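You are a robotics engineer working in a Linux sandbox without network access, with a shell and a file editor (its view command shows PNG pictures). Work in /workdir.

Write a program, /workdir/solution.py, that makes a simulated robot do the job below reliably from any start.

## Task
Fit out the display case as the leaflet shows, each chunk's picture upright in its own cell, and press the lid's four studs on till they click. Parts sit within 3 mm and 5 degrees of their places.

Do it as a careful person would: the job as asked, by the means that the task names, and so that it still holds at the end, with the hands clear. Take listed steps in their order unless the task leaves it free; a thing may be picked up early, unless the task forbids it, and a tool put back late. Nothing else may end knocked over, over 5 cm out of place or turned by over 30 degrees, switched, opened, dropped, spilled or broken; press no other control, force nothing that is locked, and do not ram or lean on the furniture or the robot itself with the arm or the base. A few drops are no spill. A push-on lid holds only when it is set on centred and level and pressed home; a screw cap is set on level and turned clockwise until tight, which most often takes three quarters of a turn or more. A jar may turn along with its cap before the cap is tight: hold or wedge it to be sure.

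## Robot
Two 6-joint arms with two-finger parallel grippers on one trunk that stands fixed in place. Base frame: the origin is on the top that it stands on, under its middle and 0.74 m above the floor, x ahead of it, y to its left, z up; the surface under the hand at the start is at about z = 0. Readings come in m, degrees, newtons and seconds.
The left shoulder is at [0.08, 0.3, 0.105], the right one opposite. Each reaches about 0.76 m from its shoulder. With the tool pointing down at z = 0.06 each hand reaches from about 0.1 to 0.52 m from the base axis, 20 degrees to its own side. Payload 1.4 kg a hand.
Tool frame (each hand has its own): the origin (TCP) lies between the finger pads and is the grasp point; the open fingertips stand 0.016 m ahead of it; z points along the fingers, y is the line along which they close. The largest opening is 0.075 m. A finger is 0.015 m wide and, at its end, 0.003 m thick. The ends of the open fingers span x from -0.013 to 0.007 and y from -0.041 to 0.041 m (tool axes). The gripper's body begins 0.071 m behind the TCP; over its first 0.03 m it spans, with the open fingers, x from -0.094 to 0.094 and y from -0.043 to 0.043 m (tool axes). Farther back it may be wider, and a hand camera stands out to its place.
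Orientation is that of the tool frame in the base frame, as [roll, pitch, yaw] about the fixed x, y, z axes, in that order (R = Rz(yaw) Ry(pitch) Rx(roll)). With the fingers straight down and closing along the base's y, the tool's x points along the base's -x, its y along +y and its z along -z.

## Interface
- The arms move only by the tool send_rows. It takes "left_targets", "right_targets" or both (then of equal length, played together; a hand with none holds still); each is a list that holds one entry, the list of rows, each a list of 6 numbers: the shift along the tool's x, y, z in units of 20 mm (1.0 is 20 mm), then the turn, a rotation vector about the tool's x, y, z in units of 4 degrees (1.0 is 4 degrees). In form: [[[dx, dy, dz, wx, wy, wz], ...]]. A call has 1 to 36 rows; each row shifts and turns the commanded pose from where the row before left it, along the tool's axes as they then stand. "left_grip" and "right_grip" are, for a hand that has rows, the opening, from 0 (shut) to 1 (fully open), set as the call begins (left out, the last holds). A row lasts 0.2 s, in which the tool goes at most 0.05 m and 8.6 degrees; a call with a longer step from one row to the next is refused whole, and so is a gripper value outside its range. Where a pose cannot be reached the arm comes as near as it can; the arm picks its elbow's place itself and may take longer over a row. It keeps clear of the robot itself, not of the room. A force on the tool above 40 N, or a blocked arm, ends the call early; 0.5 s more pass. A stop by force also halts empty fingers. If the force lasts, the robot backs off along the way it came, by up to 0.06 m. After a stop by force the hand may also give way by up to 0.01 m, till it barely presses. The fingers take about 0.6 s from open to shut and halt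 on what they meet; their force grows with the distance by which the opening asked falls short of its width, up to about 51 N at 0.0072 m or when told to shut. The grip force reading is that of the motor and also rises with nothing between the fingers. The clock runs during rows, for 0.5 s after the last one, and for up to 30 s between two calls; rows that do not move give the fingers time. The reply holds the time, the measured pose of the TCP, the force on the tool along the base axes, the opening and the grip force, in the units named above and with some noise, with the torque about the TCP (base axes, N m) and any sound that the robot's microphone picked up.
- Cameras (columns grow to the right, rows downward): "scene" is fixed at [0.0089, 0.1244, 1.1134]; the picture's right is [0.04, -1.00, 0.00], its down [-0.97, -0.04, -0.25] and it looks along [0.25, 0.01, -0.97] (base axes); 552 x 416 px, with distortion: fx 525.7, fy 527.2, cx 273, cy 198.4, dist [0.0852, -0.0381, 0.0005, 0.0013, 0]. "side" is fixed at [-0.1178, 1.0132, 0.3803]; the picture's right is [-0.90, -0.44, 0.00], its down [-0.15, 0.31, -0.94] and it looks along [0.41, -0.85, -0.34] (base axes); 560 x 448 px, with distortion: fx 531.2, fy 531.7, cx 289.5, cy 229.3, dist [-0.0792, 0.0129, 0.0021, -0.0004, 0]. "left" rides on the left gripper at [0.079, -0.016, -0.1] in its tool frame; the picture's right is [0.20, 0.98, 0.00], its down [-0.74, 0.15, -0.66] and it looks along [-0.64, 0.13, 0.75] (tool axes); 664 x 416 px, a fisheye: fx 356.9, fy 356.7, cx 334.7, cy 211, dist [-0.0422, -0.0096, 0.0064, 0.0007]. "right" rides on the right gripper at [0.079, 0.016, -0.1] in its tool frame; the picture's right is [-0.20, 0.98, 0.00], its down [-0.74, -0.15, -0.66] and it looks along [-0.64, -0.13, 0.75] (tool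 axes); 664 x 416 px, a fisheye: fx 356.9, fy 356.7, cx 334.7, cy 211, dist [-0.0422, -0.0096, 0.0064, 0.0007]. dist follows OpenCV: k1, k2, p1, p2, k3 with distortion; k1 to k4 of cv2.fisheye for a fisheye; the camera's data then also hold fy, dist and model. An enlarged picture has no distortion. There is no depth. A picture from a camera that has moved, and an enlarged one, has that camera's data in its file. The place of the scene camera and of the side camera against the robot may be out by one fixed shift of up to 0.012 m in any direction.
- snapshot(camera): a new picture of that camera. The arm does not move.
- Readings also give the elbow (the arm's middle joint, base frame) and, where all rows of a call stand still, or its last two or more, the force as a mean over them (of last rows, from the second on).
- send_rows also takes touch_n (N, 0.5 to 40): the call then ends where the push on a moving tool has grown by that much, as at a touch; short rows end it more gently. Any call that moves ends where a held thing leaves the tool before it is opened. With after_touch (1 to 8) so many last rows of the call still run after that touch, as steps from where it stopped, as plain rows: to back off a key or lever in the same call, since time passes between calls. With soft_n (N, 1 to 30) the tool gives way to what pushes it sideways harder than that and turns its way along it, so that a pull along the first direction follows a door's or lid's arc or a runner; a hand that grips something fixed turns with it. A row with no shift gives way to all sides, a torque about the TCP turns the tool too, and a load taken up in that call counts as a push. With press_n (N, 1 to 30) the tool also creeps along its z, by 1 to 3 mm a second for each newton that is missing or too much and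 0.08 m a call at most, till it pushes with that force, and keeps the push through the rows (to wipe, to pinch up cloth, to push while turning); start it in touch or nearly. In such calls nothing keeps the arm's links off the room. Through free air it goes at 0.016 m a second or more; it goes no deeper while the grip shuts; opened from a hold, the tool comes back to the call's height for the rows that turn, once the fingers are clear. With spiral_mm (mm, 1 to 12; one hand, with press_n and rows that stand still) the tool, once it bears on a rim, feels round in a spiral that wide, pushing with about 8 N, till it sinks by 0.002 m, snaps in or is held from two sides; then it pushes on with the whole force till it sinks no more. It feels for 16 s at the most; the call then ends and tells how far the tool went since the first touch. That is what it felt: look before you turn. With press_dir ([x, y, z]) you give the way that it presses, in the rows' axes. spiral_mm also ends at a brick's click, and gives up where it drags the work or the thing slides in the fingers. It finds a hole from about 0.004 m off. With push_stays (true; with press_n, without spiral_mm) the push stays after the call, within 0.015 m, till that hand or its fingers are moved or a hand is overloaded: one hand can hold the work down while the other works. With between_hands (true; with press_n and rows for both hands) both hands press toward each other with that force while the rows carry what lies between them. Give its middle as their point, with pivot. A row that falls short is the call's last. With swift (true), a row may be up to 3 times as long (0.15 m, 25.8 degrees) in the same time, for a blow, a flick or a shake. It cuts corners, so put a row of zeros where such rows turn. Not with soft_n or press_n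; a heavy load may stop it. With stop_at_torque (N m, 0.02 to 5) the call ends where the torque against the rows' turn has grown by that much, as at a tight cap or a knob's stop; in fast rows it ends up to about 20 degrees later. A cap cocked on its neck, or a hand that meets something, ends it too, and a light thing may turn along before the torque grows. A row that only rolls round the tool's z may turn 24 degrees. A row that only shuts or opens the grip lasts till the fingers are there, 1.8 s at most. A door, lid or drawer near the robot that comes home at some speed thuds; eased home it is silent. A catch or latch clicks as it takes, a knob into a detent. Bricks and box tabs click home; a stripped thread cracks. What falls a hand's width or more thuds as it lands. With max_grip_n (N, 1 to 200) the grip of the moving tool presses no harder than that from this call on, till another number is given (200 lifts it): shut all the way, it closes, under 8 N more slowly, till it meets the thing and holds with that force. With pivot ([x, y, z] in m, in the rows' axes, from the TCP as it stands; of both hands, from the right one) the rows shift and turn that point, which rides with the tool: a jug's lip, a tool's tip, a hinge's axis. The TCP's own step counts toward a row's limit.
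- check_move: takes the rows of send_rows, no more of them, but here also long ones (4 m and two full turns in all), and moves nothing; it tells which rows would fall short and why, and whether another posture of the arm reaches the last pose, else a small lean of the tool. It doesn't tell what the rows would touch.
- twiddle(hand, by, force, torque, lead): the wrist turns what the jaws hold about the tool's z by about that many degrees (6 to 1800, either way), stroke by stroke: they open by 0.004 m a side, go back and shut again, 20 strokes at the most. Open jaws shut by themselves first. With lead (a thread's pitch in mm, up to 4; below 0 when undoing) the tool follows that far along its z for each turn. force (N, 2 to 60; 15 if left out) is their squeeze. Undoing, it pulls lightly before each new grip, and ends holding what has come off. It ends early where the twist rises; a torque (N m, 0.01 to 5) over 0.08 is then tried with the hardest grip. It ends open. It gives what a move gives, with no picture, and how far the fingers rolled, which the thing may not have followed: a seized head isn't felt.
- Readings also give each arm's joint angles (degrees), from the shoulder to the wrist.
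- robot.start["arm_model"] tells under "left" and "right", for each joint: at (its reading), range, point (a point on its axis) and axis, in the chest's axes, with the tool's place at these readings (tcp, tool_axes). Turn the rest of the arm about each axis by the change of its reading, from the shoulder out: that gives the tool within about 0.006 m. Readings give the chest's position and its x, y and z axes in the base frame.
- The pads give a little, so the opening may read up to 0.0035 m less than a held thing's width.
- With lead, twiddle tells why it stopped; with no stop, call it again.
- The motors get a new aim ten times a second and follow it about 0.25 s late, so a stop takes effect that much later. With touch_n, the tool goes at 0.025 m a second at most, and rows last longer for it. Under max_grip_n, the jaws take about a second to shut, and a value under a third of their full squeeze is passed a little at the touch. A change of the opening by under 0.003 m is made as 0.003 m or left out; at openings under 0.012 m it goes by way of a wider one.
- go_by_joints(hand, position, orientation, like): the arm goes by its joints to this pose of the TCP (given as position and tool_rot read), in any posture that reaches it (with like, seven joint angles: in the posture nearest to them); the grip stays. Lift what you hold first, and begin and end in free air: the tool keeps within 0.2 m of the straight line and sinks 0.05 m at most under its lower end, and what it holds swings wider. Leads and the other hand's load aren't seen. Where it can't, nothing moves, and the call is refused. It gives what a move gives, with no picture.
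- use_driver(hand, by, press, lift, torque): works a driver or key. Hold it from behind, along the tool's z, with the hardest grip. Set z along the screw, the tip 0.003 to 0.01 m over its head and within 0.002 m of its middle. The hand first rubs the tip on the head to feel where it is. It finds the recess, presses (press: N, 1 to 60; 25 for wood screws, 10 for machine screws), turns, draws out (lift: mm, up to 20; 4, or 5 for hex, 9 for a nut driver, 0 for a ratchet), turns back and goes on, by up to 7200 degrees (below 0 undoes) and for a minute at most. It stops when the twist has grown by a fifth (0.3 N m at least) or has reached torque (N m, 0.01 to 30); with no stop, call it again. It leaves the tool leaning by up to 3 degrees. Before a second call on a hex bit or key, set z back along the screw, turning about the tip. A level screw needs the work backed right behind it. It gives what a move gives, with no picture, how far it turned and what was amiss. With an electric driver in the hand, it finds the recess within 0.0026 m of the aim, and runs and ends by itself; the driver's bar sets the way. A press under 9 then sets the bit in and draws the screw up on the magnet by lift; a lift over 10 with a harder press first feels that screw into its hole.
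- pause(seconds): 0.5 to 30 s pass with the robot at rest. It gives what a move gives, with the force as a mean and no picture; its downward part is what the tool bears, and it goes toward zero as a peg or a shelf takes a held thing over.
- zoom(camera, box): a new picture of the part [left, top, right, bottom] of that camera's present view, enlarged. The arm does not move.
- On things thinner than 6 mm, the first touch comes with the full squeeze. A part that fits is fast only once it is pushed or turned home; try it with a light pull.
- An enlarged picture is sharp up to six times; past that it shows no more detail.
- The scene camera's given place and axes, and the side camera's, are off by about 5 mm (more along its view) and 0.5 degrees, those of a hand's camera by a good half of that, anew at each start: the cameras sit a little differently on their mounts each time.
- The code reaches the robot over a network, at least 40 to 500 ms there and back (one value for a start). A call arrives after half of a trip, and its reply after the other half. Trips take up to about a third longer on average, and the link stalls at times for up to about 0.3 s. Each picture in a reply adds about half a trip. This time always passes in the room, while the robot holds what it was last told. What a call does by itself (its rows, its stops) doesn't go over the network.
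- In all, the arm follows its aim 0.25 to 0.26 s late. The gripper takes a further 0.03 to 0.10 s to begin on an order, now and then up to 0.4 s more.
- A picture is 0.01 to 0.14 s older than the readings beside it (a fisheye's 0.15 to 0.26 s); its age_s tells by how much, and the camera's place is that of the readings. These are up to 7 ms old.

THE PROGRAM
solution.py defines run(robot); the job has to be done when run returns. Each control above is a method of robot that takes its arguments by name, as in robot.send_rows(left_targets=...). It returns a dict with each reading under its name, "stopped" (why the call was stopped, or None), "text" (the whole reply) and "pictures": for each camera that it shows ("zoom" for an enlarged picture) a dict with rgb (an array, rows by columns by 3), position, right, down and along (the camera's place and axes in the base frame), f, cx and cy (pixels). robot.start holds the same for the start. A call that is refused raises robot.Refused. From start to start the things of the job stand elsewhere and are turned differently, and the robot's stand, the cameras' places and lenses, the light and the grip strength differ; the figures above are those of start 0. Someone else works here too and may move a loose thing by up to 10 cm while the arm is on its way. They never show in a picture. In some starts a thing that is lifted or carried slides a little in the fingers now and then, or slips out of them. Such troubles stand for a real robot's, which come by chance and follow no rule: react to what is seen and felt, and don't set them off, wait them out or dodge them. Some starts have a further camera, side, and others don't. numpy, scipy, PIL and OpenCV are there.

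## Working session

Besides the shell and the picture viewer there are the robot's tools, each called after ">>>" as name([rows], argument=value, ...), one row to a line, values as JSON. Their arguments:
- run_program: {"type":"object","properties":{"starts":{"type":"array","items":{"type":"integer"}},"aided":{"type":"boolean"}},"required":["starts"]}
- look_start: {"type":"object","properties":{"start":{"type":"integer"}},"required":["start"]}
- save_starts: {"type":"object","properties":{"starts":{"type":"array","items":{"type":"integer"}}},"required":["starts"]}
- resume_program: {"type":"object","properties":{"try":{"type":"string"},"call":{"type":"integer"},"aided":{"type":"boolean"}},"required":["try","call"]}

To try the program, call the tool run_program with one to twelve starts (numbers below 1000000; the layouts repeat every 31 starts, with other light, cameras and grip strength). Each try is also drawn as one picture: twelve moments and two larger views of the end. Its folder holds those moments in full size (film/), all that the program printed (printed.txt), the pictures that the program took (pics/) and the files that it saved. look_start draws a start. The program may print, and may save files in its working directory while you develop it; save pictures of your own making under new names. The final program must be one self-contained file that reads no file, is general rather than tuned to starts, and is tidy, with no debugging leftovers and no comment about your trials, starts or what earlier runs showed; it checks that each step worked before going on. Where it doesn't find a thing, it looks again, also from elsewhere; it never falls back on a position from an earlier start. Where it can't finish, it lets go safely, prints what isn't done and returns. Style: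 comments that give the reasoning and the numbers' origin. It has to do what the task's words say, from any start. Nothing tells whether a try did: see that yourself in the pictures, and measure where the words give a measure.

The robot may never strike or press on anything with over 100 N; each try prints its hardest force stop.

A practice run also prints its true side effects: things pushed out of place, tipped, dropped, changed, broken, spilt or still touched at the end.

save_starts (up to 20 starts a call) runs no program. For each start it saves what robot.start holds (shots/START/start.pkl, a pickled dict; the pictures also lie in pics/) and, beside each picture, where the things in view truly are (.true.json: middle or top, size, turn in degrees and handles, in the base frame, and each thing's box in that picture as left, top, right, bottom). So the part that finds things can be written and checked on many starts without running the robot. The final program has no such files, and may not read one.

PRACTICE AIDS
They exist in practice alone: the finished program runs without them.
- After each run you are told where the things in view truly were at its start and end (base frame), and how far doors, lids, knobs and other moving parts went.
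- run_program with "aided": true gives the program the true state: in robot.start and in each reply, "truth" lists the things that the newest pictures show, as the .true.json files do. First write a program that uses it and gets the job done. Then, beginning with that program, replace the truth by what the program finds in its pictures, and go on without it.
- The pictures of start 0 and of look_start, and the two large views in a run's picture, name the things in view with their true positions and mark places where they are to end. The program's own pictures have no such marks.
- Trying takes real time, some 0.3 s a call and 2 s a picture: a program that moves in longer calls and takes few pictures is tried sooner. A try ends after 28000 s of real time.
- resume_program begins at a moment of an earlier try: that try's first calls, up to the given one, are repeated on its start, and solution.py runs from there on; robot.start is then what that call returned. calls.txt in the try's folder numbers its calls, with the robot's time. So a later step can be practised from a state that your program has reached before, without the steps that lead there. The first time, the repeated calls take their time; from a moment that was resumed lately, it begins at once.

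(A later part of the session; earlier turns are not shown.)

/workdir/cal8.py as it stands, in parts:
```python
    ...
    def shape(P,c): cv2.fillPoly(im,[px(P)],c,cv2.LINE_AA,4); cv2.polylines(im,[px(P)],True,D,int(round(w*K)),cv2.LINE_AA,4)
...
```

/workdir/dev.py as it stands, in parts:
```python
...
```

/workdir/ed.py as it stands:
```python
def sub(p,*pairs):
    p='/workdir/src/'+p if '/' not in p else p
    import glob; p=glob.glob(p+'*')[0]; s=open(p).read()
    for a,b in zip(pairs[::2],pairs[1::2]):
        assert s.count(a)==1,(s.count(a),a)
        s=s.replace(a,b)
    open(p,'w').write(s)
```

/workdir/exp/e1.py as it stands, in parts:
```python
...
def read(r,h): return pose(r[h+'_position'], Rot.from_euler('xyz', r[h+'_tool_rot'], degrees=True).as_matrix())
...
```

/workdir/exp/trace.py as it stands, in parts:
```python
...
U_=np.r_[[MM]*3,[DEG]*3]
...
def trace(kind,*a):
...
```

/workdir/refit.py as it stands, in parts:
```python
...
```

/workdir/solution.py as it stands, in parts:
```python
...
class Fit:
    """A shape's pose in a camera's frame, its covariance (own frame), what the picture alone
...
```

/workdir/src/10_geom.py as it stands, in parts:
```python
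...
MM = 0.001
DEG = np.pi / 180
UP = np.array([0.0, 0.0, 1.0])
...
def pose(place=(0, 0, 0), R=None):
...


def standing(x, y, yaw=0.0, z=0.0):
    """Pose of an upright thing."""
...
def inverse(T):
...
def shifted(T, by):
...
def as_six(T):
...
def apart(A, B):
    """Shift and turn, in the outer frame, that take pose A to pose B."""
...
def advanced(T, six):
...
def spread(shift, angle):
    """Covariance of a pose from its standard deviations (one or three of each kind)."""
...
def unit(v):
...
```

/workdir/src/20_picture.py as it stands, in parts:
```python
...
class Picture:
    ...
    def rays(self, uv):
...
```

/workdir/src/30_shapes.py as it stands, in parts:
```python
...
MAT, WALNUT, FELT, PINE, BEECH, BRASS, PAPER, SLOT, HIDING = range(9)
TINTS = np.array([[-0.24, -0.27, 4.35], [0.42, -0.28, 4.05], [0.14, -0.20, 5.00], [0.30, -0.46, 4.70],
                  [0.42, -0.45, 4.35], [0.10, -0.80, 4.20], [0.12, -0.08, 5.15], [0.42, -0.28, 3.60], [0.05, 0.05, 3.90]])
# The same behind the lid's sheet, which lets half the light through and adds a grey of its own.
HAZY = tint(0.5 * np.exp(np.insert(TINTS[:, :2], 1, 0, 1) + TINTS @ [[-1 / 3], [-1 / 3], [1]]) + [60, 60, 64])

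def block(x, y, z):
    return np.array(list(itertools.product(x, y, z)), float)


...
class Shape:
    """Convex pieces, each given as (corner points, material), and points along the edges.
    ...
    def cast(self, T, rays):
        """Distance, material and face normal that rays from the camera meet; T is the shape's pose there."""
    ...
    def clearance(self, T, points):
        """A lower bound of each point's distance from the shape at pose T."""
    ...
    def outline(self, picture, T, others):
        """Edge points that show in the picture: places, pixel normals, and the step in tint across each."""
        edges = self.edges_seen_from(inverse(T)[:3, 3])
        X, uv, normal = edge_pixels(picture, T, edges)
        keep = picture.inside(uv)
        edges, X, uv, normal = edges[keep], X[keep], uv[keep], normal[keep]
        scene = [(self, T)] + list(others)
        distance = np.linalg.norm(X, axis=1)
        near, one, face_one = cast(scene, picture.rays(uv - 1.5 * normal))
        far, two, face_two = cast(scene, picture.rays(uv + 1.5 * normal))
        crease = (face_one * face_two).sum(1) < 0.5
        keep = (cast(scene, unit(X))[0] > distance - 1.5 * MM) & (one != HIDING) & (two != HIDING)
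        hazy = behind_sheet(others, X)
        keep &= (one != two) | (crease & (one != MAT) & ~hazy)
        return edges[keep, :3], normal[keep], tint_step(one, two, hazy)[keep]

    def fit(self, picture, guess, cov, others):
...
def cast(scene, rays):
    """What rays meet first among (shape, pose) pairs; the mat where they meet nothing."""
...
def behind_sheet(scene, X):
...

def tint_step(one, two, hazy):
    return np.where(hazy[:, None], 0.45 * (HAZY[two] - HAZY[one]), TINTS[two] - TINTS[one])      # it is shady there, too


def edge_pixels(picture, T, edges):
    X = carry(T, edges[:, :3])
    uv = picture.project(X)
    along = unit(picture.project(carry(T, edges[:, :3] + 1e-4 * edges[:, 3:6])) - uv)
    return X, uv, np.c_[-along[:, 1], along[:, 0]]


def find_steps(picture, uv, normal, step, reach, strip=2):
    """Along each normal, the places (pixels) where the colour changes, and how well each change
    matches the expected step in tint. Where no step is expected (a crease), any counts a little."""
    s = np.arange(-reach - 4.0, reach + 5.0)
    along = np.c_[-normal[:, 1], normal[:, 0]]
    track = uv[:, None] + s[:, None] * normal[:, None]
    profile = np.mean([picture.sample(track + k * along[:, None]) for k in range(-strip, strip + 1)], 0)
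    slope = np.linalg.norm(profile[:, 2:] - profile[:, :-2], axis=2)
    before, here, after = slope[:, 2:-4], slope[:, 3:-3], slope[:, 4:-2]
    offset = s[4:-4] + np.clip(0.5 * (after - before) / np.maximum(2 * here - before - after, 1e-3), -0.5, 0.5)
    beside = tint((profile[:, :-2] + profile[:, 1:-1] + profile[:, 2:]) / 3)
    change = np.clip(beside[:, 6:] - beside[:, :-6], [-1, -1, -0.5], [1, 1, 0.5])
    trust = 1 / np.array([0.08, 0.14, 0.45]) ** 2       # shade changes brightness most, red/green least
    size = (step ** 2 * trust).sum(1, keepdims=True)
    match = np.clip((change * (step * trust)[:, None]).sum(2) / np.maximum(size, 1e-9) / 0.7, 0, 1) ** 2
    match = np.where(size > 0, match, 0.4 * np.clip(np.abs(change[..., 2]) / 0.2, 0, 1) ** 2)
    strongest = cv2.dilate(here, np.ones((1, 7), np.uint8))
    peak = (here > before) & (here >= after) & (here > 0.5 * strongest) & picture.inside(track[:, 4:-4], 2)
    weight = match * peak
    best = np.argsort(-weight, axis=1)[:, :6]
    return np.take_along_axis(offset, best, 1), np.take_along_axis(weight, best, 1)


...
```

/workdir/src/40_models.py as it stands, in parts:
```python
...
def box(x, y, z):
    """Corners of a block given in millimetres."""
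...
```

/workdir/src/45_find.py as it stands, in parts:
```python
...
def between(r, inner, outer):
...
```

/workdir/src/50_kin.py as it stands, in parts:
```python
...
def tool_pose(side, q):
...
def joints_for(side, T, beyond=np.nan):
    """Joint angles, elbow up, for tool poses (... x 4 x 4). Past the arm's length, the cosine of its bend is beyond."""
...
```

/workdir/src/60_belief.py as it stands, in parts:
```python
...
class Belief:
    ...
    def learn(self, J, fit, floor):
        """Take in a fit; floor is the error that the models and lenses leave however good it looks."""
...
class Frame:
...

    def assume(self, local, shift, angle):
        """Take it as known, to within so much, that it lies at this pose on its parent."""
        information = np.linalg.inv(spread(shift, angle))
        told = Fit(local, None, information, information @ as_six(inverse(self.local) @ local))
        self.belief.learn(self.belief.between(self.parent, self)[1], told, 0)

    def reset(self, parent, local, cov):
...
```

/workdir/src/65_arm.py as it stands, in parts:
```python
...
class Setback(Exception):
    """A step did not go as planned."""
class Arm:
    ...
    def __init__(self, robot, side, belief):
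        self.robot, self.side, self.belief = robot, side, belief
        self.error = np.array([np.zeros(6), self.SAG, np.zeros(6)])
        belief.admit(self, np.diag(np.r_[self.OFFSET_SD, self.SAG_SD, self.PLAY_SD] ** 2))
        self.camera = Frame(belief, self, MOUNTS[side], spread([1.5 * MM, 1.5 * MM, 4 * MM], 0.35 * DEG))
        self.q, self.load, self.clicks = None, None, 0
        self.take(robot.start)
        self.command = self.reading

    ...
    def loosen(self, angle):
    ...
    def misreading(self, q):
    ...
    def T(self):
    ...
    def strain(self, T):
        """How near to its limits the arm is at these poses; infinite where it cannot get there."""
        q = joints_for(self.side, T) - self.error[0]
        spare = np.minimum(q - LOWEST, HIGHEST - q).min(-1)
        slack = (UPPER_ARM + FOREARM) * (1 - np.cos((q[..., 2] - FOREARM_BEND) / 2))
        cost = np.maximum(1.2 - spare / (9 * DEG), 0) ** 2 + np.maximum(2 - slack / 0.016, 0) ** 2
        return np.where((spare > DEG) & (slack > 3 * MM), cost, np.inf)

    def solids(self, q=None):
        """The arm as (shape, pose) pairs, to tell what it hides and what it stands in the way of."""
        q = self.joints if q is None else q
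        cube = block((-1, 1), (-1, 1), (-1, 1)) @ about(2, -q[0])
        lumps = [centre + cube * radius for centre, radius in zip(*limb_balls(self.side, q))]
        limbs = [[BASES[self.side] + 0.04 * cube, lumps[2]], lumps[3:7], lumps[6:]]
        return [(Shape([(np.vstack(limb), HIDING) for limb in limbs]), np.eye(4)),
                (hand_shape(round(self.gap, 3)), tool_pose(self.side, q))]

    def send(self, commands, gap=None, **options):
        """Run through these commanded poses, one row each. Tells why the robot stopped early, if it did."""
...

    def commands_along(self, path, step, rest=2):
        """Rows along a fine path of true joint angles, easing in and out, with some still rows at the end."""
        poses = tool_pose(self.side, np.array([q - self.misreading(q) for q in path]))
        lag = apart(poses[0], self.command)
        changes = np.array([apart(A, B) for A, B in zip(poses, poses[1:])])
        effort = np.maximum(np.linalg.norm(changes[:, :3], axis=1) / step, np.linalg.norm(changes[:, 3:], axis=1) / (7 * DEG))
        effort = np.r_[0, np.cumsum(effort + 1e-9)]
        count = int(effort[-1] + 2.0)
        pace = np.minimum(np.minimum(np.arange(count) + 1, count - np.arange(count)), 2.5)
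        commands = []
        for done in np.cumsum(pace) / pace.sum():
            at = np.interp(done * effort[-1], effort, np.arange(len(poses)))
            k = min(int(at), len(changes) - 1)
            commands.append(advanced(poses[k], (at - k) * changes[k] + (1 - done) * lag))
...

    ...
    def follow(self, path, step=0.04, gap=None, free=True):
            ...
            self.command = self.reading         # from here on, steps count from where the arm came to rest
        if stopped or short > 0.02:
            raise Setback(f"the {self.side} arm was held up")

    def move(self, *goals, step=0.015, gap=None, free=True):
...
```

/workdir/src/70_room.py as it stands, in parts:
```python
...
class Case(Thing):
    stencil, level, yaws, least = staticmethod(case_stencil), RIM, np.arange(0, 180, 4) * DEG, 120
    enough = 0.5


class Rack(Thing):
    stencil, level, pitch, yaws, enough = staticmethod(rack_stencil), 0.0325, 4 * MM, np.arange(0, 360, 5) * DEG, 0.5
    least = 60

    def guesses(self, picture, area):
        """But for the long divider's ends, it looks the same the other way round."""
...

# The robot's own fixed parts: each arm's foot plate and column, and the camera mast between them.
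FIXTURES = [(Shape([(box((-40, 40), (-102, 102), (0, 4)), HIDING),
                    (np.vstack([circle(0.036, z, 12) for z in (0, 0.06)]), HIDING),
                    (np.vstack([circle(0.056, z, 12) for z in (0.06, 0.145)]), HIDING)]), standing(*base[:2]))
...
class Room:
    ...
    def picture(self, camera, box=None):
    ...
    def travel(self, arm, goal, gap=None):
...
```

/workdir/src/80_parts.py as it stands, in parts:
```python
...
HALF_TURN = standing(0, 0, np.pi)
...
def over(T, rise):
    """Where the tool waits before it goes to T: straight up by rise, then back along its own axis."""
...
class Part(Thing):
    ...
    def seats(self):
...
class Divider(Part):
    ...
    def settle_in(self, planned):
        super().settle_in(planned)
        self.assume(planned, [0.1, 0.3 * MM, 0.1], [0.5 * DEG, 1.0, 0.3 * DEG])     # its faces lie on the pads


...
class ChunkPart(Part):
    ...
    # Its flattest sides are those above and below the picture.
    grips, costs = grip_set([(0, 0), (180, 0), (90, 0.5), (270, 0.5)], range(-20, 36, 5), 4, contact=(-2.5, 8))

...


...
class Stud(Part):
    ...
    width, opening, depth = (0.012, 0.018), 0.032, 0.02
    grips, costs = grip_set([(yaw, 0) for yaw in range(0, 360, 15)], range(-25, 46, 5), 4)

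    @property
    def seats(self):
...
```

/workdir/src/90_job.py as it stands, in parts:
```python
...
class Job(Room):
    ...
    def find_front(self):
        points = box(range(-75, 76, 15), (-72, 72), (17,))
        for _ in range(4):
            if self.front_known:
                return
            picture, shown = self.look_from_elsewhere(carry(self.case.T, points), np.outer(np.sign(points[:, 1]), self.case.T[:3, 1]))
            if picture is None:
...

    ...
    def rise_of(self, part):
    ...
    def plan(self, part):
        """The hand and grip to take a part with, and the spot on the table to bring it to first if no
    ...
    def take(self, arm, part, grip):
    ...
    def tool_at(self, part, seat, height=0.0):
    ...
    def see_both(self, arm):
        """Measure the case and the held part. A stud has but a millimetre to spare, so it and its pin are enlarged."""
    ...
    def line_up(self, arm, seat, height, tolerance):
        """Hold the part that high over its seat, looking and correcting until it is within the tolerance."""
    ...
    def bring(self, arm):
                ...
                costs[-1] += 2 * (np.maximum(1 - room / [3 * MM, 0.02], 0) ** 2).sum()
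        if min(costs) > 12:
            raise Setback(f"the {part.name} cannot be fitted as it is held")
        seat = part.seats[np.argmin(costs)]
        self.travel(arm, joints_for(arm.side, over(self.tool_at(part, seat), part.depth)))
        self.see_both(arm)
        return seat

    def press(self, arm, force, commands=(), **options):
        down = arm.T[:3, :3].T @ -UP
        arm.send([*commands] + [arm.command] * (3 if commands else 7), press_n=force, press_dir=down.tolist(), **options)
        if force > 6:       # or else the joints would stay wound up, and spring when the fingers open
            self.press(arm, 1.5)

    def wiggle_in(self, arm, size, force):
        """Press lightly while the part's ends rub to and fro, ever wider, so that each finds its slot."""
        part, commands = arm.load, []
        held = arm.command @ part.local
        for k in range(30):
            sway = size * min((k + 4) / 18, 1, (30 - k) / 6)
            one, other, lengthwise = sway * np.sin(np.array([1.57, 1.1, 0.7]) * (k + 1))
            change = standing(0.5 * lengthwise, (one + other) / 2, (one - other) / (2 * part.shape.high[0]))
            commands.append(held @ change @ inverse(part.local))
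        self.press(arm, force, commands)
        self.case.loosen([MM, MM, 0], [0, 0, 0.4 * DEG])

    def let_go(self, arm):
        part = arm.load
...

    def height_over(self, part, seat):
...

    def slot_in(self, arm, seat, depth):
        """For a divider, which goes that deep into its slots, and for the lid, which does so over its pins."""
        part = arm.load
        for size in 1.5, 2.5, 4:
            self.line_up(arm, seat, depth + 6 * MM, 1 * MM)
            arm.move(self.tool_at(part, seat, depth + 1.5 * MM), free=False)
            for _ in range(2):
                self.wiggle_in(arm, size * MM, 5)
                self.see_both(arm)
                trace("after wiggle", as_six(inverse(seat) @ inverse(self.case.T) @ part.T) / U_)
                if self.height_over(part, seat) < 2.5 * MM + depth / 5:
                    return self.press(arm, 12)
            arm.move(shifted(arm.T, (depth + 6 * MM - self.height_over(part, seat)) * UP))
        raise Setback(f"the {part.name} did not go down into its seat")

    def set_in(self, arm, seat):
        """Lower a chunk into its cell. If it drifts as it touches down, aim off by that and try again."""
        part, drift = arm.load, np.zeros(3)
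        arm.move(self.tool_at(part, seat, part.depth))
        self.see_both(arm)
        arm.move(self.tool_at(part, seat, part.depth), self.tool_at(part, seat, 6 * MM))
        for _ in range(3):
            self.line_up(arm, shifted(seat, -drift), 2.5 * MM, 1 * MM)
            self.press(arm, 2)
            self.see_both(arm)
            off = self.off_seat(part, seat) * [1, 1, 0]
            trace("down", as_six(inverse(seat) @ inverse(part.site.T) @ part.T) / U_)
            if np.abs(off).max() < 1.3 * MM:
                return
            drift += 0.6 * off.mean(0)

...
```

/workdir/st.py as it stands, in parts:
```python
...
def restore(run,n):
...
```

```bash
cd /workdir && export OMP_NUM_THREADS=1 && grep -n "HAZY\|tint_step\|SLOT\b" src/*.py && python - <<'E'
from ed import sub
s=open('src/30_shapes.py').read()
a=s.index("# The same behind the lid's sheet"); b=s.index("def block(")
s=s[:a]+'''# Behind the lid's sheet all is a dull grey, from which only the mat and the wood's top faces differ, by this much.
HAZY = np.zeros_like(TINTS)
HAZY[[MAT, WALNUT, PINE]] = [-0.07, -0.02, 0.1], [0.08, -0.02, 0.0], [0.1, -0.12, 0.2]


'''+s[b:]
a=s.index("def tint_step("); b=s.index("def edge_pixels(")
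s=s[:a]+'''def tint_step(materials, upright, hazy):
    """From the first of two faces to the second. An upright face is darker, and takes on the colour of its neighbour."""
    clear = np.diff(TINTS[materials] - upright[..., None] * [0, 0, 0.3], axis=0)[0]
    clear[upright.any(0), :2] *= 0.55
    clear[:, 2] = np.clip(clear[:, 2], -0.7, 0.7)
    return np.where(hazy[:, None], np.diff(HAZY[materials] * ~upright[..., None], axis=0)[0], clear)


'''+s[b:]
open('src/30_shapes.py','w').write(s)
sub('30','''        near, one, face_one = cast(scene, picture.rays(uv - 1.5 * normal))
        far, two, face_two = cast(scene, picture.rays(uv + 1.5 * normal))
        crease = (face_one * face_two).sum(1) < 0.5
        keep = (cast(scene, unit(X))[0] > distance - 1.5 * MM) & (one != HIDING) & (two != HIDING)
        hazy = behind_sheet(others, X)
        keep &= (one != two) | (crease & (one != MAT) & ~hazy)
        return edges[keep, :3], normal[keep], tint_step(one, two, hazy)[keep]
''','''        _, materials, faces = map(np.array, zip(*(cast(scene, picture.rays(uv + side * normal)) for side in (-1.5, 1.5))))
        step = tint_step(materials, (materials != MAT) & (faces @ picture.T[2, :3] < 0.3), behind_sheet(others, X))
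        keep = (cast(scene, unit(X))[0] > distance - 1.5 * MM) & (materials != HIDING).all(0) & step.any(1)
        return edges[keep, :3], normal[keep], step[keep]
''','''    match = np.where(size > 0, match, 0.4 * np.clip(np.abs(change[..., 2]) / 0.2, 0, 1) ** 2)
''','''    match = np.where(size > 0, match, np.clip(np.abs(change[..., 2]) / 0.2, 0, 1) ** 2)
    match[~step[:, :2].any(1)] *= 0.5                   # a step in brightness alone may be a shadow's
''','''Where no step is expected (a crease), any counts a little.''','''Where the step is given as zero, any step in brightness counts.''',
'[0.42, -0.28, 3.60]','[0.42, -0.28, 3.75]')
E
cat reg.py; python why.py 020_start3 44 48 020_start9 36 020_start6 80;  ND=4 python why.py 020_start0 310 319 323 327
```

```text
src/30_shapes.py:4:MAT, WALNUT, FELT, PINE, BEECH, BRASS, PAPER, SLOT, HIDING = range(9)
src/30_shapes.py:8:HAZY = tint(0.5 * np.exp(np.insert(TINTS[:, :2], 1, 0, 1) + TINTS @ [[-1 / 3], [-1 / 3], [1]]) + [60, 60, 64])
src/30_shapes.py:85:        return edges[keep, :3], normal[keep], tint_step(one, two, hazy)[keep]
src/30_shapes.py:113:def tint_step(one, two, hazy):
src/30_shapes.py:114:    return np.where(hazy[:, None], 0.45 * (HAZY[two] - HAZY[one]), TINTS[two] - TINTS[one])      # it is shady there, too
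src/40_models.py:42:    shape.materials[:8][shape.faces[:8, :, 0] != 0] = SLOT
from refit import *
def one(run):
    L=load(run); out={}
    for n,x in L.items():
        if x[3][-1]<0 or 'chunk' in x[1] or shape_of(x[1]) is None or (x[1]=='case' and n%4): continue
        f=refit(run,x); out[run,n]=(x[1].split()[0],f.share,f.T)
    return out
if __name__=='__main__':
    from multiprocessing import Pool
    R={}
    for o in Pool(2).map(one,sys.argv[2:]): R.update(o)
    if sys.argv[1]=='save': pickle.dump(R,open('reg.pkl','wb'))
    O=pickle.load(open('reg.pkl','rb'))
    for k in sorted({v[0] for v in R.values()}):
        K=[i for i in R if R[i][0]==k and i in O]; a=np.array([[O[i][1],R[i][1],length(as_six(inverse(O[i][2])@R[i][2])[:3])/MM] for i in K])
        print(k,len(K),'old',np.percentile(a[:,0],[5,25,50]).round(2),'new',np.percentile(a[:,1],[5,25,50]).round(2),'moved',np.percentile(a[:,2],[50,90]).round(2))
020_start3 44 0.82 309 [ 2.8 -0.3 -0.4  0.2  0.7  0.2]
020_start3 48 0.87 315 [ 1.5 -0.9 -0.3  0.1  0.2 -0. ]
020_start9 36 0.82 294 [ 0.5  0.2 -0.3  0.2  0.1  0.1]
020_start6 80 0.91 290 [-0.7 -0.4  0.1 -0.1 -0.1 -0.2]
020_start0 310 0.88 486 [-1.9  0.9  0.4 -0.   0.5 -0. ]
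020_start0 319 0.74 397 [-0.3 -2.2  1.  -0.4  0.1 -0.2]
020_start0 323 0.73 314 [-0.1 -1.  -0.  -0.3  0.3 -0.1]
020_start0 327 0.72 288 [-0.7 -1.  -0.1 -0.1  0.1 -0.3]
```

```bash
cd /workdir && export OMP_NUM_THREADS=1 && python - <<'E'
from ed import sub
sub('60','''    def assume(self, local, shift, angle):
        """Take it as known, to within so much, that it lies at this pose on its parent."""
        information = np.linalg.inv(spread(shift, angle))
        told = Fit(local, None, information, information @ as_six(inverse(self.local) @ local))
        self.belief.learn(self.belief.between(self.parent, self)[1], told, 0)
''','''    def assume(self, frame, T, shift, angle):
        """Take it as known, to within so much, that it lies at pose T in another frame."""
        (believed, J), information = self.belief.between(frame, self), np.linalg.inv(spread(shift, angle))
        self.belief.learn(J, Fit(T, None, information, information @ as_six(inverse(believed) @ T)), 0)
''')
sub('80','self.assume(planned,','self.assume(self.parent, planned,',
'range(-20, 36, 5), 4, contact','range(-30, 51, 5), 4, contact','range(-25, 46, 5), 4)','range(-30, 56, 5), 4)')
sub('65','''        self.q, self.load, self.clicks = None, None, 0
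''','''        self.q, self.load, self.clicks, self.shunned = None, None, 0, []
''','''        return np.where((spare > DEG)''','''        for posture in self.shunned:
            cost = cost + 6 * np.exp(-np.abs(q + self.error[0] - posture).max(-1) / (5 * DEG))
        return np.where((spare > DEG)''',
'''    def solids(self, q=None):''','''    def allows(self, *poses):
        """Ask if the robot would go to these poses, as it keeps further from its own body than I do; shun any it would not."""
        for q in joints_for(self.side, np.array(poses)):
            row = as_six(inverse(self.command) @ self.commands_for([q])[0]) / self.ROW
            if "no clear posture" in self.robot.check_move(**{self.side + "_targets": [[row.tolist()]]})["text"]:
                trace("refused", self.side, q / DEG)
                self.shunned.append(q)
                return False
        return True

    def solids(self, q=None):''',
'''    def commands_along(self, path, step, rest=2):
        """Rows along a fine path of true joint angles, easing in and out, with some still rows at the end."""
        poses = tool_pose(self.side, np.array([q - self.misreading(q) for q in path]))
''','''    def commands_for(self, path):
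        return tool_pose(self.side, np.array([q - self.misreading(q) for q in path]))

    def commands_near(self, poses):
        """Commands for true poses close by, which keep the strain that the joints are under now."""
        here, *commands = self.commands_for(joints_for(self.side, np.array([self.T, *poses]), beyond=1.0))
        return [advanced(T, apart(here, self.command)) for T in commands]

    def commands_along(self, path, step, rest=2):
        """Rows along a fine path of true joint angles, easing in and out, with some still rows at the end."""
        poses = self.commands_for(path)
''')
sub('70','''    enough = 0.5


class Rack''','''    enough = 0.5

    def guesses(self, picture, area):
        """From above it looks the same either way round, so its front is taken to face as it did."""
        return [T if T[:3, 0] @ self.T[:3, 0] > 0 else T @ HALF_TURN for T in super().guesses(picture, area)]


class Rack''','''# The robot's own fixed parts: each arm's foot plate and column, and the camera mast between them.
FIXTURES = [(Shape([(box((-40, 40), (-102, 102), (0, 4)), HIDING),
''','''# The robot's own fixed parts: each arm's foot plate with the space over it that the robot refuses
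# to enter, each arm's column, and the camera mast between them.
FIXTURES = [(Shape([(box((-40, 40), (-102, 102), (0, 4)), HIDING), (box((-27, 27), (-95, 95), (0, 45)), HIDING),
''')
s=open('src/90_job.py').read()
a=s.index("    def press(self, arm"); b=s.index("    def let_go(")
s=s[:a]+'''    def press(self, arm, force, commands=(), **options):
        down = unit((inverse(arm.command) @ arm.commands_near([shifted(arm.T, -5 * MM * UP)])[0])[:3, 3])
        arm.send([*commands] + [arm.command] * (3 if commands else 7), press_n=force, press_dir=down.tolist(), **options)
        if force > 6:       # or else the joints would stay wound up, and spring when the fingers open
            self.press(arm, 1.5)

    def wiggle(self, arm, size, rows, sink=0.0):
        """Commands that rub the held part's ends to and fro, each at its own pace, so that each passes over its slot."""
        part, poses = arm.load, []
        for k in range(1, rows + 1):
            one, other, lengthwise = size * min((k + 3) / 16, 1, (rows - k) / 4) * np.sin(np.array([1.57, 1.1, 0.45]) * k)
            change = standing(lengthwise, (one + other) / 2, (one - other) / (2 * part.shape.high[0]), -sink * (k / rows) ** 0.6)
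            poses.append(part.T @ change @ inverse(part.local))
        self.case.loosen([MM, MM, 0], [0, 0, 0.3 * DEG])
        return arm.commands_near(poses)

'''+s[b:]
a=s.index("    def slot_in("); b=s.index("    def set_in(")
s=s[:a]+'''    def slot_in(self, arm, seat, depth):
        """For a divider, which goes that deep into its slots with half a millimetre to spare, and for the lid, which
        goes over its pins. The first stretch is slow: an end that ran ahead would tip the part and jam it."""
        part = arm.load
        for size in np.array([1.5, 2, 2.5, 3.5]) * MM:
            self.line_up(arm, seat, depth + 6 * MM, 1 * MM)
            arm.move(self.tool_at(part, seat, depth + 2 * MM), free=False)
            arm.send(self.wiggle(arm, size, 36, sink=8 * MM))
            trace("shallow", as_six(inverse(seat) @ inverse(self.case.T) @ part.T) / U_)
            self.press(arm, 5, self.wiggle(arm, size, 18))
            self.see_both(arm)
            trace("after wiggle", as_six(inverse(seat) @ inverse(self.case.T) @ part.T) / U_)
            if self.height_over(part, seat) < 2.5 * MM + depth / 5:
                return self.press(arm, 12)
            self.level(arm, seat @ pose((0, 6 * MM, depth)))
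        raise Setback(f"the {part.name} did not go down into its seat")

    def level(self, arm, rest):
        """Press a part that may have tipped in the fingers down just beside its seat, where it comes to lie level."""
        part = arm.load
        sunk = max(-self.height_over(part, rest), 0) + 5 * MM
        arm.move(shifted(arm.T, 2 * sunk * UP), self.tool_at(part, rest, sunk), step=0.008)
        self.press(arm, 6, [arm.command] * 12)
        part.loosen([MM, 0, 2 * MM], [0, 6 * DEG, 0])
        trace("level", as_six(inverse(rest) @ inverse(self.case.T) @ part.T) / U_)
        part.assume(part.site, rest, [0.1, 0.1, 0.3 * MM], [1.0, 0.1 * DEG, 1.0])
        arm.move(shifted(arm.T, 6 * MM * UP))

'''+s[b:]
open('src/90_job.py','w').write(s)
sub('90','''        for _ in range(4):
            arm, grip, spot = self.plan(part)
            self.take(arm, part, grip)
''','''        for _ in range(16):
            arm, grip, spot = self.plan(part)
            T = np.array([at @ grip for at in (part.T, spot) if at is not None])
            if not arm.allows(*T, *over(T, self.rise_of(part))):
                continue
            self.take(arm, part, grip)
''','''        if min(costs) > 12:
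            raise Setback(f"the {part.name} cannot be fitted as it is held")
        seat = part.seats[np.argmin(costs)]
        self.travel(arm, joints_for(arm.side, over(self.tool_at(part, seat), part.depth)))
        self.see_both(arm)
        return seat
''','''        for k in np.argsort(costs):
            T = self.tool_at(part, part.seats[k])
            if costs[k] < 16 and arm.allows(T, over(T, part.depth)):
                self.travel(arm, joints_for(arm.side, over(T, part.depth)))
                self.see_both(arm)
                return part.seats[k]
        raise Setback(f"the {part.name} cannot be fitted as it is held")
''')
sub('65','''        if stopped or short > 0.02:
''','''        if stopped or short > 0.02:
            self.shunned.append(path[-1])
''')
E
grep -h -B3 "cannot be fitted\|no clear way\|missed the\|not be lined" runs/020_start{1,4,11}/log.txt | sed 's/ sd .*//; s/  */ /g' | cut -c1-170; cat src/45_find.py; cat f3.py
```

```text
1501 556 send l 5 {'left_grip': 0.0} [173.8 349.1 34.8] F [3.09, 0.91, 9.89] gap 0.0 
1502 557 send l 5 {'left_grip': 0.43} [174. 347.8 33. ] F [2.39, -1.42, 3.61] gap 0.0319 
1503 558 send l 9 {} [173.5 357.3 107.2] F [-0.05, -0.17, -0.47] gap 0.0319 
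1503 558 SETBACK#4 the fingers missed the stud 4 @ install place fetch take
--
 839 170 at grasp [-1.05 -0.37 0.11 0.12 -0.1 -0.26]
 841 171 send r 5 {'right_grip': 0.0} [ 180.3 -298. 20.5] F [0.3, 0.55, 0.16] gap 0.0291 
 844 172 send r 11 {} [ 182. -298.7 105.9] F [-0.54, -0.17, -0.81] gap 0.0291 
 844 172 SETBACK#2 the red chunk cannot be fitted as it is held @ install place bring
 844 172 SETBACK#3 the red chunk cannot be fitted as it is held @ install place bring
--
1878 583 fit#409 stud 4 left 1 share 0.97 n 49 d [ 0. -0.04 -0.06 0.02 -0.13 -0.09]
1878 583 in hand stud 4 [ 2.72 0.01 19.46 -102.15 -132.94 13.14]
1878 583 line up [ 0.67 -1.59 15.07 -0.51 -0.35 -0.03] 1.3810595876086453
1878 583 SETBACK#4 the stud 4 could not be lined up @ install place click_on line_up
--
1238 394 at grasp [-1.02 -0.59 0.55 -0.14 0.05 -0.07]
1240 395 send r 5 {'right_grip': 0.0} [ 536.1 -168.8 23.7] F [-2.09, -0.49, 0.19] gap 0.0213 
1243 396 send r 10 {} [ 515.3 -164.2 93.9] F [0.83, -0.13, -3.59] gap 0.0213 
1245 396 SETBACK#3 no clear way for the right arm @ install place bring travel route
1247 396 SETBACK#4 no clear way for the right arm @ install place bring travel route
# ---------------------------------------------------------------- finding things anywhere in a picture

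TABLE = np.array([[-0.08, -0.85], [0.8, 0.9]])      # corners of all that the arms could reach


def mosaic(whole, tiles, scale=2.6):
    """One sharp picture from enlarged parts of a camera's view, each exposed like the whole view."""
    result = copy.copy(whole)
    result.model, result.width, result.height = None, int(whole.width * scale), int(whole.height * scale)
    result.focal, result.centre = whole.focal * scale * 0.96, (whole.centre + 0.5) * scale - 0.5
    pixels = np.stack(np.meshgrid(np.arange(result.width), np.arange(result.height)), -1)
    uv = whole.project(result.rays(pixels))
    result.rgb = whole.sample(uv) * whole.inside(uv, 0)[..., None]
    for tile in tiles:
        corners = result.project(tile.rays([[2, 2], [tile.width - 2, tile.height - 2]]))
        (left, top), (right, bottom) = np.maximum(corners, 0).astype(int)
        part = slice(top, bottom), slice(left, right)
        sharp = tile.sample(tile.project(result.rays(pixels[part])))
        result.rgb[part] = sharp * np.median((result.rgb[part] + 1) / (sharp + 1), (0, 1))
    return result


def from_above(picture, z, pitch, area=TABLE):
    """A grid of points at height z, their tints with the picture's colour cast taken out, and which show."""
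    x, y = (np.arange(low, high, pitch) for low, high in area.T)
    points = np.stack(np.broadcast_arrays(x[:, None], y[None], z), -1)
    uv = picture.pixel(points)
    some = tint(picture.rgb[::8, ::8]).reshape(-1, 3)
    greenest = some[np.argsort(np.abs(some[:, :2] - TINTS[MAT, :2] + 0.1).sum(1))[:len(some) // 4]]
    tints, shows = tint(picture.sample(uv)) - np.median(greenest, 0), picture.inside(uv)
    # The light also changes from place to place; the mat round about tells how.
    weight = likeness(tints, 0, (0.07, 0.1, 0.6)) * shows
    sums = cv2.blur(np.dstack([tints * weight[..., None], weight]), (int(0.15 / pitch),) * 2)
    return points, tints - sums[..., :3] / (sums[..., 3:] + 0.03) + TINTS[MAT], shows


def likeness(tints, to, leeway):
    return np.exp(-0.5 * (((tints - to) / leeway) ** 2).sum(-1))


def mat_like(tints):
    return np.clip((-0.04 - tints[..., 0]) / 0.1, 0, 1) * (np.abs(tints[..., 1] - TINTS[MAT, 1]) < 0.3)


def not_mat(tints):
    return 1 - likeness(tints, TINTS[MAT], (0.11, 0.17, 0.9))


def wood_like(tints):
    return np.clip((tints[..., 0] - 0.08) / 0.15, 0, 1) * np.clip((-0.1 - tints[..., 1]) / 0.12, 0, 1)


def brass_like(tints):
    return np.clip((-0.38 - tints[..., 1]) / 0.25, 0, 1) * (np.abs(tints[..., 0] - 0.15) < 0.35)


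def pale(tints):
    return np.clip((tints[..., 2] - 4.5) / 0.3, 0, 1) * np.clip((tints[..., 0] + 0.18) / 0.06, 0, 1)


def within(x, y, half_x, half_y):
    return (np.abs(x) < half_x) & (np.abs(y) < half_y)


def between(r, inner, outer):
    return (r >= inner) & (r < outer)


# A stencil lists what a thing looks like from above: (a test of the tint, a region in mm, its weight).

def case_stencil(x, y):
    rim = within(x, y, 146, 72) & ~within(x, y, 133, 59)
    return [(wood_like, rim, 0.5), (not_mat, rim, 0.6), (pale, rim, -0.5), (pale, within(x, y, 125, 50), 0.3),
            (not_mat, within(x, y, 165, 90) & ~within(x, y, 150, 76), -0.5)]


def rack_stencil(x, y):
    tops = within(x, y, 137, 3.5) | (within(x, (y + 16) % 32 - 16, 63, 3.5) & between(y, -112, 0))
    around = within(x, y + 48, 165, 90) & ~within(x, y, 142, 10) & ~within(x, y + 48, 70, 66)
    return [(wood_like, tops, 0.7), (wood_like, within(x, y + 48, 52, 58), 0.3), (wood_like, around, -0.7)]


def leaflet_stencil(x, y):
    beside = within(x, np.abs(y) - 230, 10, 14)
    return [(pale, within(x - 8, y, 6, 208), 1.0), (pale, within(x + 12, y, 10, 215), -1.0), (pale, beside, -0.7),
            (mat_like, within(x + 12, y, 10, 215), 0.3), (mat_like, within(x - 45, y, 35, 120), -1.0)]


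def brass_stencil(x, y):
    r = np.hypot(x, y)
    around = between(r, 16, 22)
    return [(brass_like, r < 9, 0.6), (not_mat, r < 7, 0.4), (brass_like, around, -0.5), (not_mat, around, -0.4)]


def chunk_stencil(x, y):
    r = np.hypot(x, y)
    return [(not_mat, r < 15, 1.0), (mat_like, r < 6, -0.3), (not_mat, between(r, 22, 27), -0.8)]


def sweep(picture, stencil, z, half, pitch, yaws=(0.0,), area=TABLE):
    """Slide and turn a stencil (reaching half metres each way) over the view from above.
    Gives the poses where it fits at all, the best first."""
    points, tints, shows = from_above(picture, z, pitch, area)
    flat = level_grid(int(half / pitch), pitch / MM, 0).transpose(1, 0, 2)
    layers, best, best_yaw = {}, np.full(shows.shape, -9.0, np.float32), np.zeros(shows.shape)
    for yaw in yaws:
        x, y, _ = np.moveaxis(flat @ about(2, yaw), -1, 0)
        score = 0
        for test, region, weight in stencil(x, y):
            if test not in layers:
                layers[test] = (test(tints) * shows).astype(np.float32)
            score = score + cv2.filter2D(layers[test], -1, region * weight / region.sum(), borderType=cv2.BORDER_CONSTANT)
        best_yaw[score > best] = yaw
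        best = np.maximum(best, score)
    apart_by = np.ones((2 * int(min(half / 2, 0.03) / pitch) + 1,) * 2, np.uint8)
    peaks = (best == cv2.dilate(best, apart_by)) & (best > 0.2)
    return [standing(*points[peaks][k, :2], best_yaw[peaks][k]) for k in np.argsort(-best[peaks])[:80]]


@functools.lru_cache(2)
def chunks_in(picture, *area):
    """For each lump of the right size, the best first: how well which chunk's picture matches, where and at what turn."""
    chunks, found = [Chunk(colour) for colour in CHUNKS], []
    for lump in sweep(picture, chunk_stencil, CHUNK_HEIGHT / 2, 0.027, 3 * MM, area=np.reshape(area, (2, 2)))[:40]:
        matches = [chunk.search(picture, inverse(picture.T) @ lump, 0.013, np.arange(0, 360, 12) * DEG) for chunk in chunks]
        k = np.argmax([score for _, score in matches])
        T, score = matches[k]
        if score > 0.65:
            found.append((score, chunks[k].colour, picture.project(carry(T, CHUNK_HEIGHT * UP)), yaw_of(picture.T @ T)))
    return sorted(found, key=lambda one: -one[0])


def lid_yaw(picture, knob):
    """The turn about the knob at which the sheet's outline shows the most haze, and how much that is."""
    points, tints, shows = from_above(picture, LID_THICKNESS, 1.5 * MM, knob[:2] + np.array([[-0.19], [0.19]]))
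    plain = shows & (likeness(tints, TINTS[MAT] + Lid.HAZE, (0.14, 0.3, 0.7)) > 0.4)
    haze = np.where(plain, tints @ [0.7, 1.0, 0.3], np.nan)
    yaws = np.arange(180) * DEG
    outward = np.cross(LID.edges[:, 3:], UP)

    def along_outline(beyond):
        at = (LID.edges[:, :3] + beyond * outward) @ about(2, -yaws) + knob - points[0, 0]
        return haze[tuple(np.moveaxis(np.rint(at[..., :2] / (1.5 * MM)).astype(int), -1, 0))]

    steps = np.mean([along_outline(-d * MM) - along_outline(d * MM) for d in (4, 6, 8)], 0)
    score = np.nansum(np.clip(steps, -0.06, 0.06), 1) / (np.isfinite(steps).sum(1) + 60) / 0.06
    return yaws[score.argmax()], score.max()


def mat_bounds(picture):
    """How far the mat is seen to reach: [[least x, least y], [most x, most y]]."""
    points, tints, shows = from_above(picture, 0, 4 * MM)
    mat = shows & (mat_like(tints) > 0.5) & (tints[..., 1] < -0.1) & (tints[..., 2] > 3)
    seen = points[cv2.morphologyEx(np.uint8(mat), cv2.MORPH_OPEN, np.ones((9, 9))) > 0][:, :2]
    return np.array([np.percentile(seen, 0.3, 0), np.percentile(seen, 99.7, 0)])


from f1 import *
import dev,os
class R: pass
FL=[]
def tr(kind,*a):
    if kind=='fit': FL.append('%s %.2f'%(a[0].name[:3],a[4].share))
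    elif kind=='nameplate': FL.append('NP %.2f'%a[2])
def mkjob(s):
    dev.trace=tr
    f=sorted(glob.glob(f'runs/*_start{s}/over.pkl')); r=R()
    if f:
        d=pickle.load(open(f[-1],'rb')); m=Picture.__new__(Picture); m.__dict__=d['mos']; m.rgb=m.rgb.astype('float32')
    else:
        d=pickle.load(open(f'runs/010_start{s}/log.pkl','rb')); m=load(s); m.camera='scene'; m.shows_arms=False
    r.start=d['start']; job=Job(r)
    for a,q in zip(job.arms,d['q']): a.q=q
    job.mat=mat_bounds(m); job.m=m
    miss=[t.name for t in job.things if t not in job.dividers and not job.find(t,m)]; job.read_nameplate(m)
    return job,miss
def one(s):
    t0=time.time(); FL.clear(); job,miss=mkjob(s); T=truth(s%31) if s<31 else job.robot.start['truth']
    E=np.array([(t.T[:2,3]-x['centre'][:2])/MM for t in job.chunks+[job.case,job.lid] if t.known for x in T if x['name'].split()[0 if 'chunk' in t.name else -1]==t.name.split()[0]])
    return f'{s} {time.time()-t0:.0f}s miss {miss} err {E.mean(0).round()} +-{np.abs(E-E.mean(0)).max():.0f} '+' '.join(f for f in FL if float(f.split()[1])<2)
if __name__=='__main__':
    from multiprocessing import Pool
    cv2.setNumThreads(1)
    for l in Pool(2).imap(one,map(int,sys.argv[1:])): print(l)
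```

```bash
cd /workdir && export OMP_NUM_THREADS=1 && grep -h -B16 "missed the" runs/020_start1/log.txt | sed 's/  */ /g' | cut -c1-170; grep -h -B14 "SETBACK#2" runs/020_start4/log.txt | grep plan; grep -h "plan red" runs/020_start4/log.txt;  grep -h -B60 "SETBACK#4" runs/020_start4/log.txt | grep "send\|line up\|plan" | sed 's/  */ /g' | cut -c1-170; grep "plan lid" runs/020_start11/log.txt; cat st.py
```

```text
1481 545 send r 7 {'press_n': 30} [393.6 35. 70.7] F [0.48, -5.29, 21.65] gap 0.0 heard: snap
1487 546 send r 7 {'press_n': 1.5} [395.7 36. 78.2] F [-1.57, -3.7, 7.7] gap 0.0 
1489 547 send r 6 {} [394.6 36.4 105.7] F [-2.28, -1.56, -0.88] gap 0.0 
1489 547 plan stud 4 at [ 0.19 0.36 -0. ] cost 0.01 direct 0.01 left tilt 0 None
1492 548 send r 18 {} [ 311.2 -329.9 176.7] F [0.48, 0.38, 0.84] gap 0.0 
1494 549 send l 14 {'left_grip': 0.43} [175.3 354.6 107.7] F [0.62, 0.35, 0.48] gap 0.0319 
1495 550 fit#353 stud 4 left 1 share 0.85 n 56 d [-0.05 0.26 -1.93 0.08 0.07 -5.36] sd [0.22 0.35 0.95 0.26 0.3 7.72]
1496 551 send l 8 {} [172.3 352.1 44. ] F [-0.15, -0.01, 0.59] gap 0.0319 
1497 552 fit#354 stud 4 left 1 share 0.86 n 61 d [ 0.67 0.95 -1.72 0.19 0.04 -3.85] sd [0.22 0.34 0.63 0.29 0.32 5.35]
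1498 553 fit#355 stud 4 left 1 share 0.92 n 86 d [ 0.24 0.63 -0.36 0.24 0.12 -3.12] sd [0.12 0.19 0.36 0.25 0.25 2.73]
1499 554 send l 6 {} [175. 349.1 33.8] F [2.7, -0.3, 3.9] gap 0.0319 left hand out of reach, approached as far as the arm can: row 3 (row 3: the arm would meet the robot'
1499 555 send l 4 {} [174.9 349.1 33.8] F [3.0, 0.5, 3.8] gap 0.0319 left hand out of reach, approached as far as the arm can: row 1 (row 1: the arm would meet the robot'
1499 555 at grasp [ -1.74 4.53 -11.07 0.65 0.03 -3.61]
1501 556 send l 5 {'left_grip': 0.0} [173.8 349.1 34.8] F [3.09, 0.91, 9.89] gap 0.0 
1502 557 send l 5 {'left_grip': 0.43} [174. 347.8 33. ] F [2.39, -1.42, 3.61] gap 0.0319 
1503 558 send l 9 {} [173.5 357.3 107.2] F [-0.05, -0.17, -0.47] gap 0.0319 
1503 558 SETBACK#4 the fingers missed the stud 4 @ install place fetch take
 827 163 plan red chunk at [ 0.18 -0.28 -0.  ] cost 2.18 direct 2.18 right tilt 0 None
 827 163 plan red chunk at [ 0.18 -0.28 -0.  ] cost 2.18 direct 2.18 right tilt 0 None
 858 178 plan red chunk at [ 0.22 -0.07  0.  ] cost 0.84 direct 0.84 left tilt 5 None
1807 548 send l 7 {'press_n': 30} [138.7 15.1 68.7] F [3.88, 3.25, 24.53] gap 0.0 heard: snap
1813 549 send l 7 {'press_n': 1.5} [140.4 12.9 75. ] F [1.38, 1.74, 6.85] gap 0.0 
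1816 550 send l 6 {} [139.4 12. 103.8] F [0.3, 0.48, -0.52] gap 0.0 
1816 550 plan stud 4 at [ 0.38 -0.06 -0. ] cost 0.70 direct 0.70 left tilt 15 None
1818 551 send l 18 {'left_grip': 0.43} [363.6 -36.3 104.4] F [0.1, 0.67, 0.1] gap 0.032 
1821 553 send l 8 {} [370.1 -47.8 38.8] F [0.79, -0.68, 0.42] gap 0.032 
1823 556 send l 6 {} [370.2 -55.8 21.1] F [0.13, 0.02, 0.49] gap 0.032 
1824 557 send l 4 {} [368.9 -55.5 19.4] F [0.85, -0.77, 0.68] gap 0.032 
1825 558 send l 5 {'left_grip': 0.0} [369.4 -55. 19.2] F [-0.21, 0.32, 0.16] gap 0.0148 
1828 559 send l 11 {} [359.1 -38.3 98.3] F [-0.02, -0.11, -1.23] gap 0.0148 
1830 560 send l 6 {} [411.9 17.8 105.2] F [1.03, -0.6, 0.1] gap 0.0148 
1835 563 send l 5 {} [416.8 14. 86.3] F [0.31, -0.4, 0.41] gap 0.0148 
1842 566 send l 15 {} [419. 14.7 69.8] F [-0.4, -0.4, -1.1] gap 0.0148 
1845 568 line up [ 2.54 -0.15 12.85 -0.09 -0.1 0.86] 2.3916355572783683
1849 569 send l 14 {} [415.7 13.7 69.4] F [1.1, -1.3, 0.0] gap 0.0148 
1851 571 line up [-0.28 1.15 12.37 0.3 -0.09 0.26] 0.8924326046841469
1856 572 send l 14 {} [415.9 11.7 70.8] F [0.7, -1.7, 0.4] gap 0.0148 
1858 574 line up [-0.84 -0.63 13.78 -0.07 -0.15 -0.28] 1.0056637442421494
1863 575 send l 14 {} [416.9 13.9 69.1] F [-0.2, 0.3, -0.9] gap 0.0148 
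1865 577 line up [ 0.51 0.71 11.99 0.03 -0.05 0.18] 0.8906443890945787
1869 578 send l 14 {} [415.5 12.9 69.8] F [1.4, -1.2, -0.1] gap 0.0148 
1871 580 line up [-0.62 0.89 12.47 0.28 0.15 0.17] 1.006104809301315
1876 581 send l 14 {} [417.7 12.1 72.1] F [1.0, -1.1, -0.1] gap 0.0148 
1878 583 line up [ 0.67 -1.59 15.07 -0.51 -0.35 -0.03] 1.3810595876086453
1229 388 plan lid at [ 0.54 -0.18 -0.  ] cost 1.36 direct 1.36 right tilt 20 None
1266 402 plan lid at [ 0.43 -0.18  0.  ] cost 1.32 direct 1.32 right tilt 20 None
# restore(run, n) -> job at setback n
from dev import *
import dev
class R: Refused=KeyError
def restore(run,n):
    d=pickle.load(open(f'runs/{run}/state{n}.pkl','rb')); r=R(); r.start=pickle.load(open(f'runs/{run}/over.pkl','rb'))['start']
    job=Job(r); M=job.belief.members
    for m,s in zip(M,d['S']):
        for k,v in s.items(): setattr(m,k,(None if v is None else job.belief if v==-1 else M[v]) if k in('parent','load') else v)
    job.belief.cov,job.mat,job.truth=d['cov'],d['mat'],d['truth']; job.regroup(); job.front_known=True
    return job
```

```bash
cd /workdir && export OMP_NUM_THREADS=1 && cat > t1.py <<'E'
from st import *
job=restore('020_start4',2); arm=job.arms[1]; part=arm.load
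T=np.array([job.tool_at(part,part.seat),over(job.tool_at(part,part.seat),part.depth)])
print(arm.strain(T),joints_for(arm.side,T)/DEG,arm.error[0]/DEG)
job=restore('020_start11',3); arm=job.arms[1]; part=arm.load
for seat in part.seats:
    T=over(job.tool_at(part,seat),part.depth); q=joints_for(arm.side,T); print(arm.strain(T),q/DEG,arm.joints/DEG)
    if np.isfinite(arm.strain(T)):
        P=np.linspace(arm.joints,q,12); print(job.clearance(arm,P,arm.gap,(part,part.local))/MM, job.clearance(arm,P,arm.gap,(part,part.local),other_arm=False)/MM,job.arms[0].joints/DEG, job.case.T[:3,3])
E
python t1.py
```

```text
[ 0. inf] [[67.9839 39.7596 73.3664 66.809   0.099  67.9177]
 [67.9934 39.5477 55.886  84.5013  0.099  67.9272]] [-0.7745 -1.0633 -0.0219 -2.5553 -2.5016 -4.0915]
0.08524663366193276 [ 68.0826  42.4504  50.9857  67.1772  -5.5924 -15.3162] [16.6606 40.629  56.1164 66.2992  9.9362 28.1764]
[ 38.0994   2.7176 -51.2289 -34.8904 -29.1845 -15.5085  11.9005  35.6626  38.9287  29.7803  34.6046  26.7586] [ 38.0994   2.7176 -51.2289 -34.8904 -29.1845 -15.5085  11.9005  35.6626  38.9287  29.7803  34.6046  28.9772] [  9.5171 -55.84   145.6663  26.3263  -0.3607  -0.1828] [ 0.2379  0.1608 -0.0001]
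inf [ 69.5384      nan      nan      nan   4.9133 165.9934] [16.6606 40.629  56.1164 66.2992  9.9362 28.1764]
```

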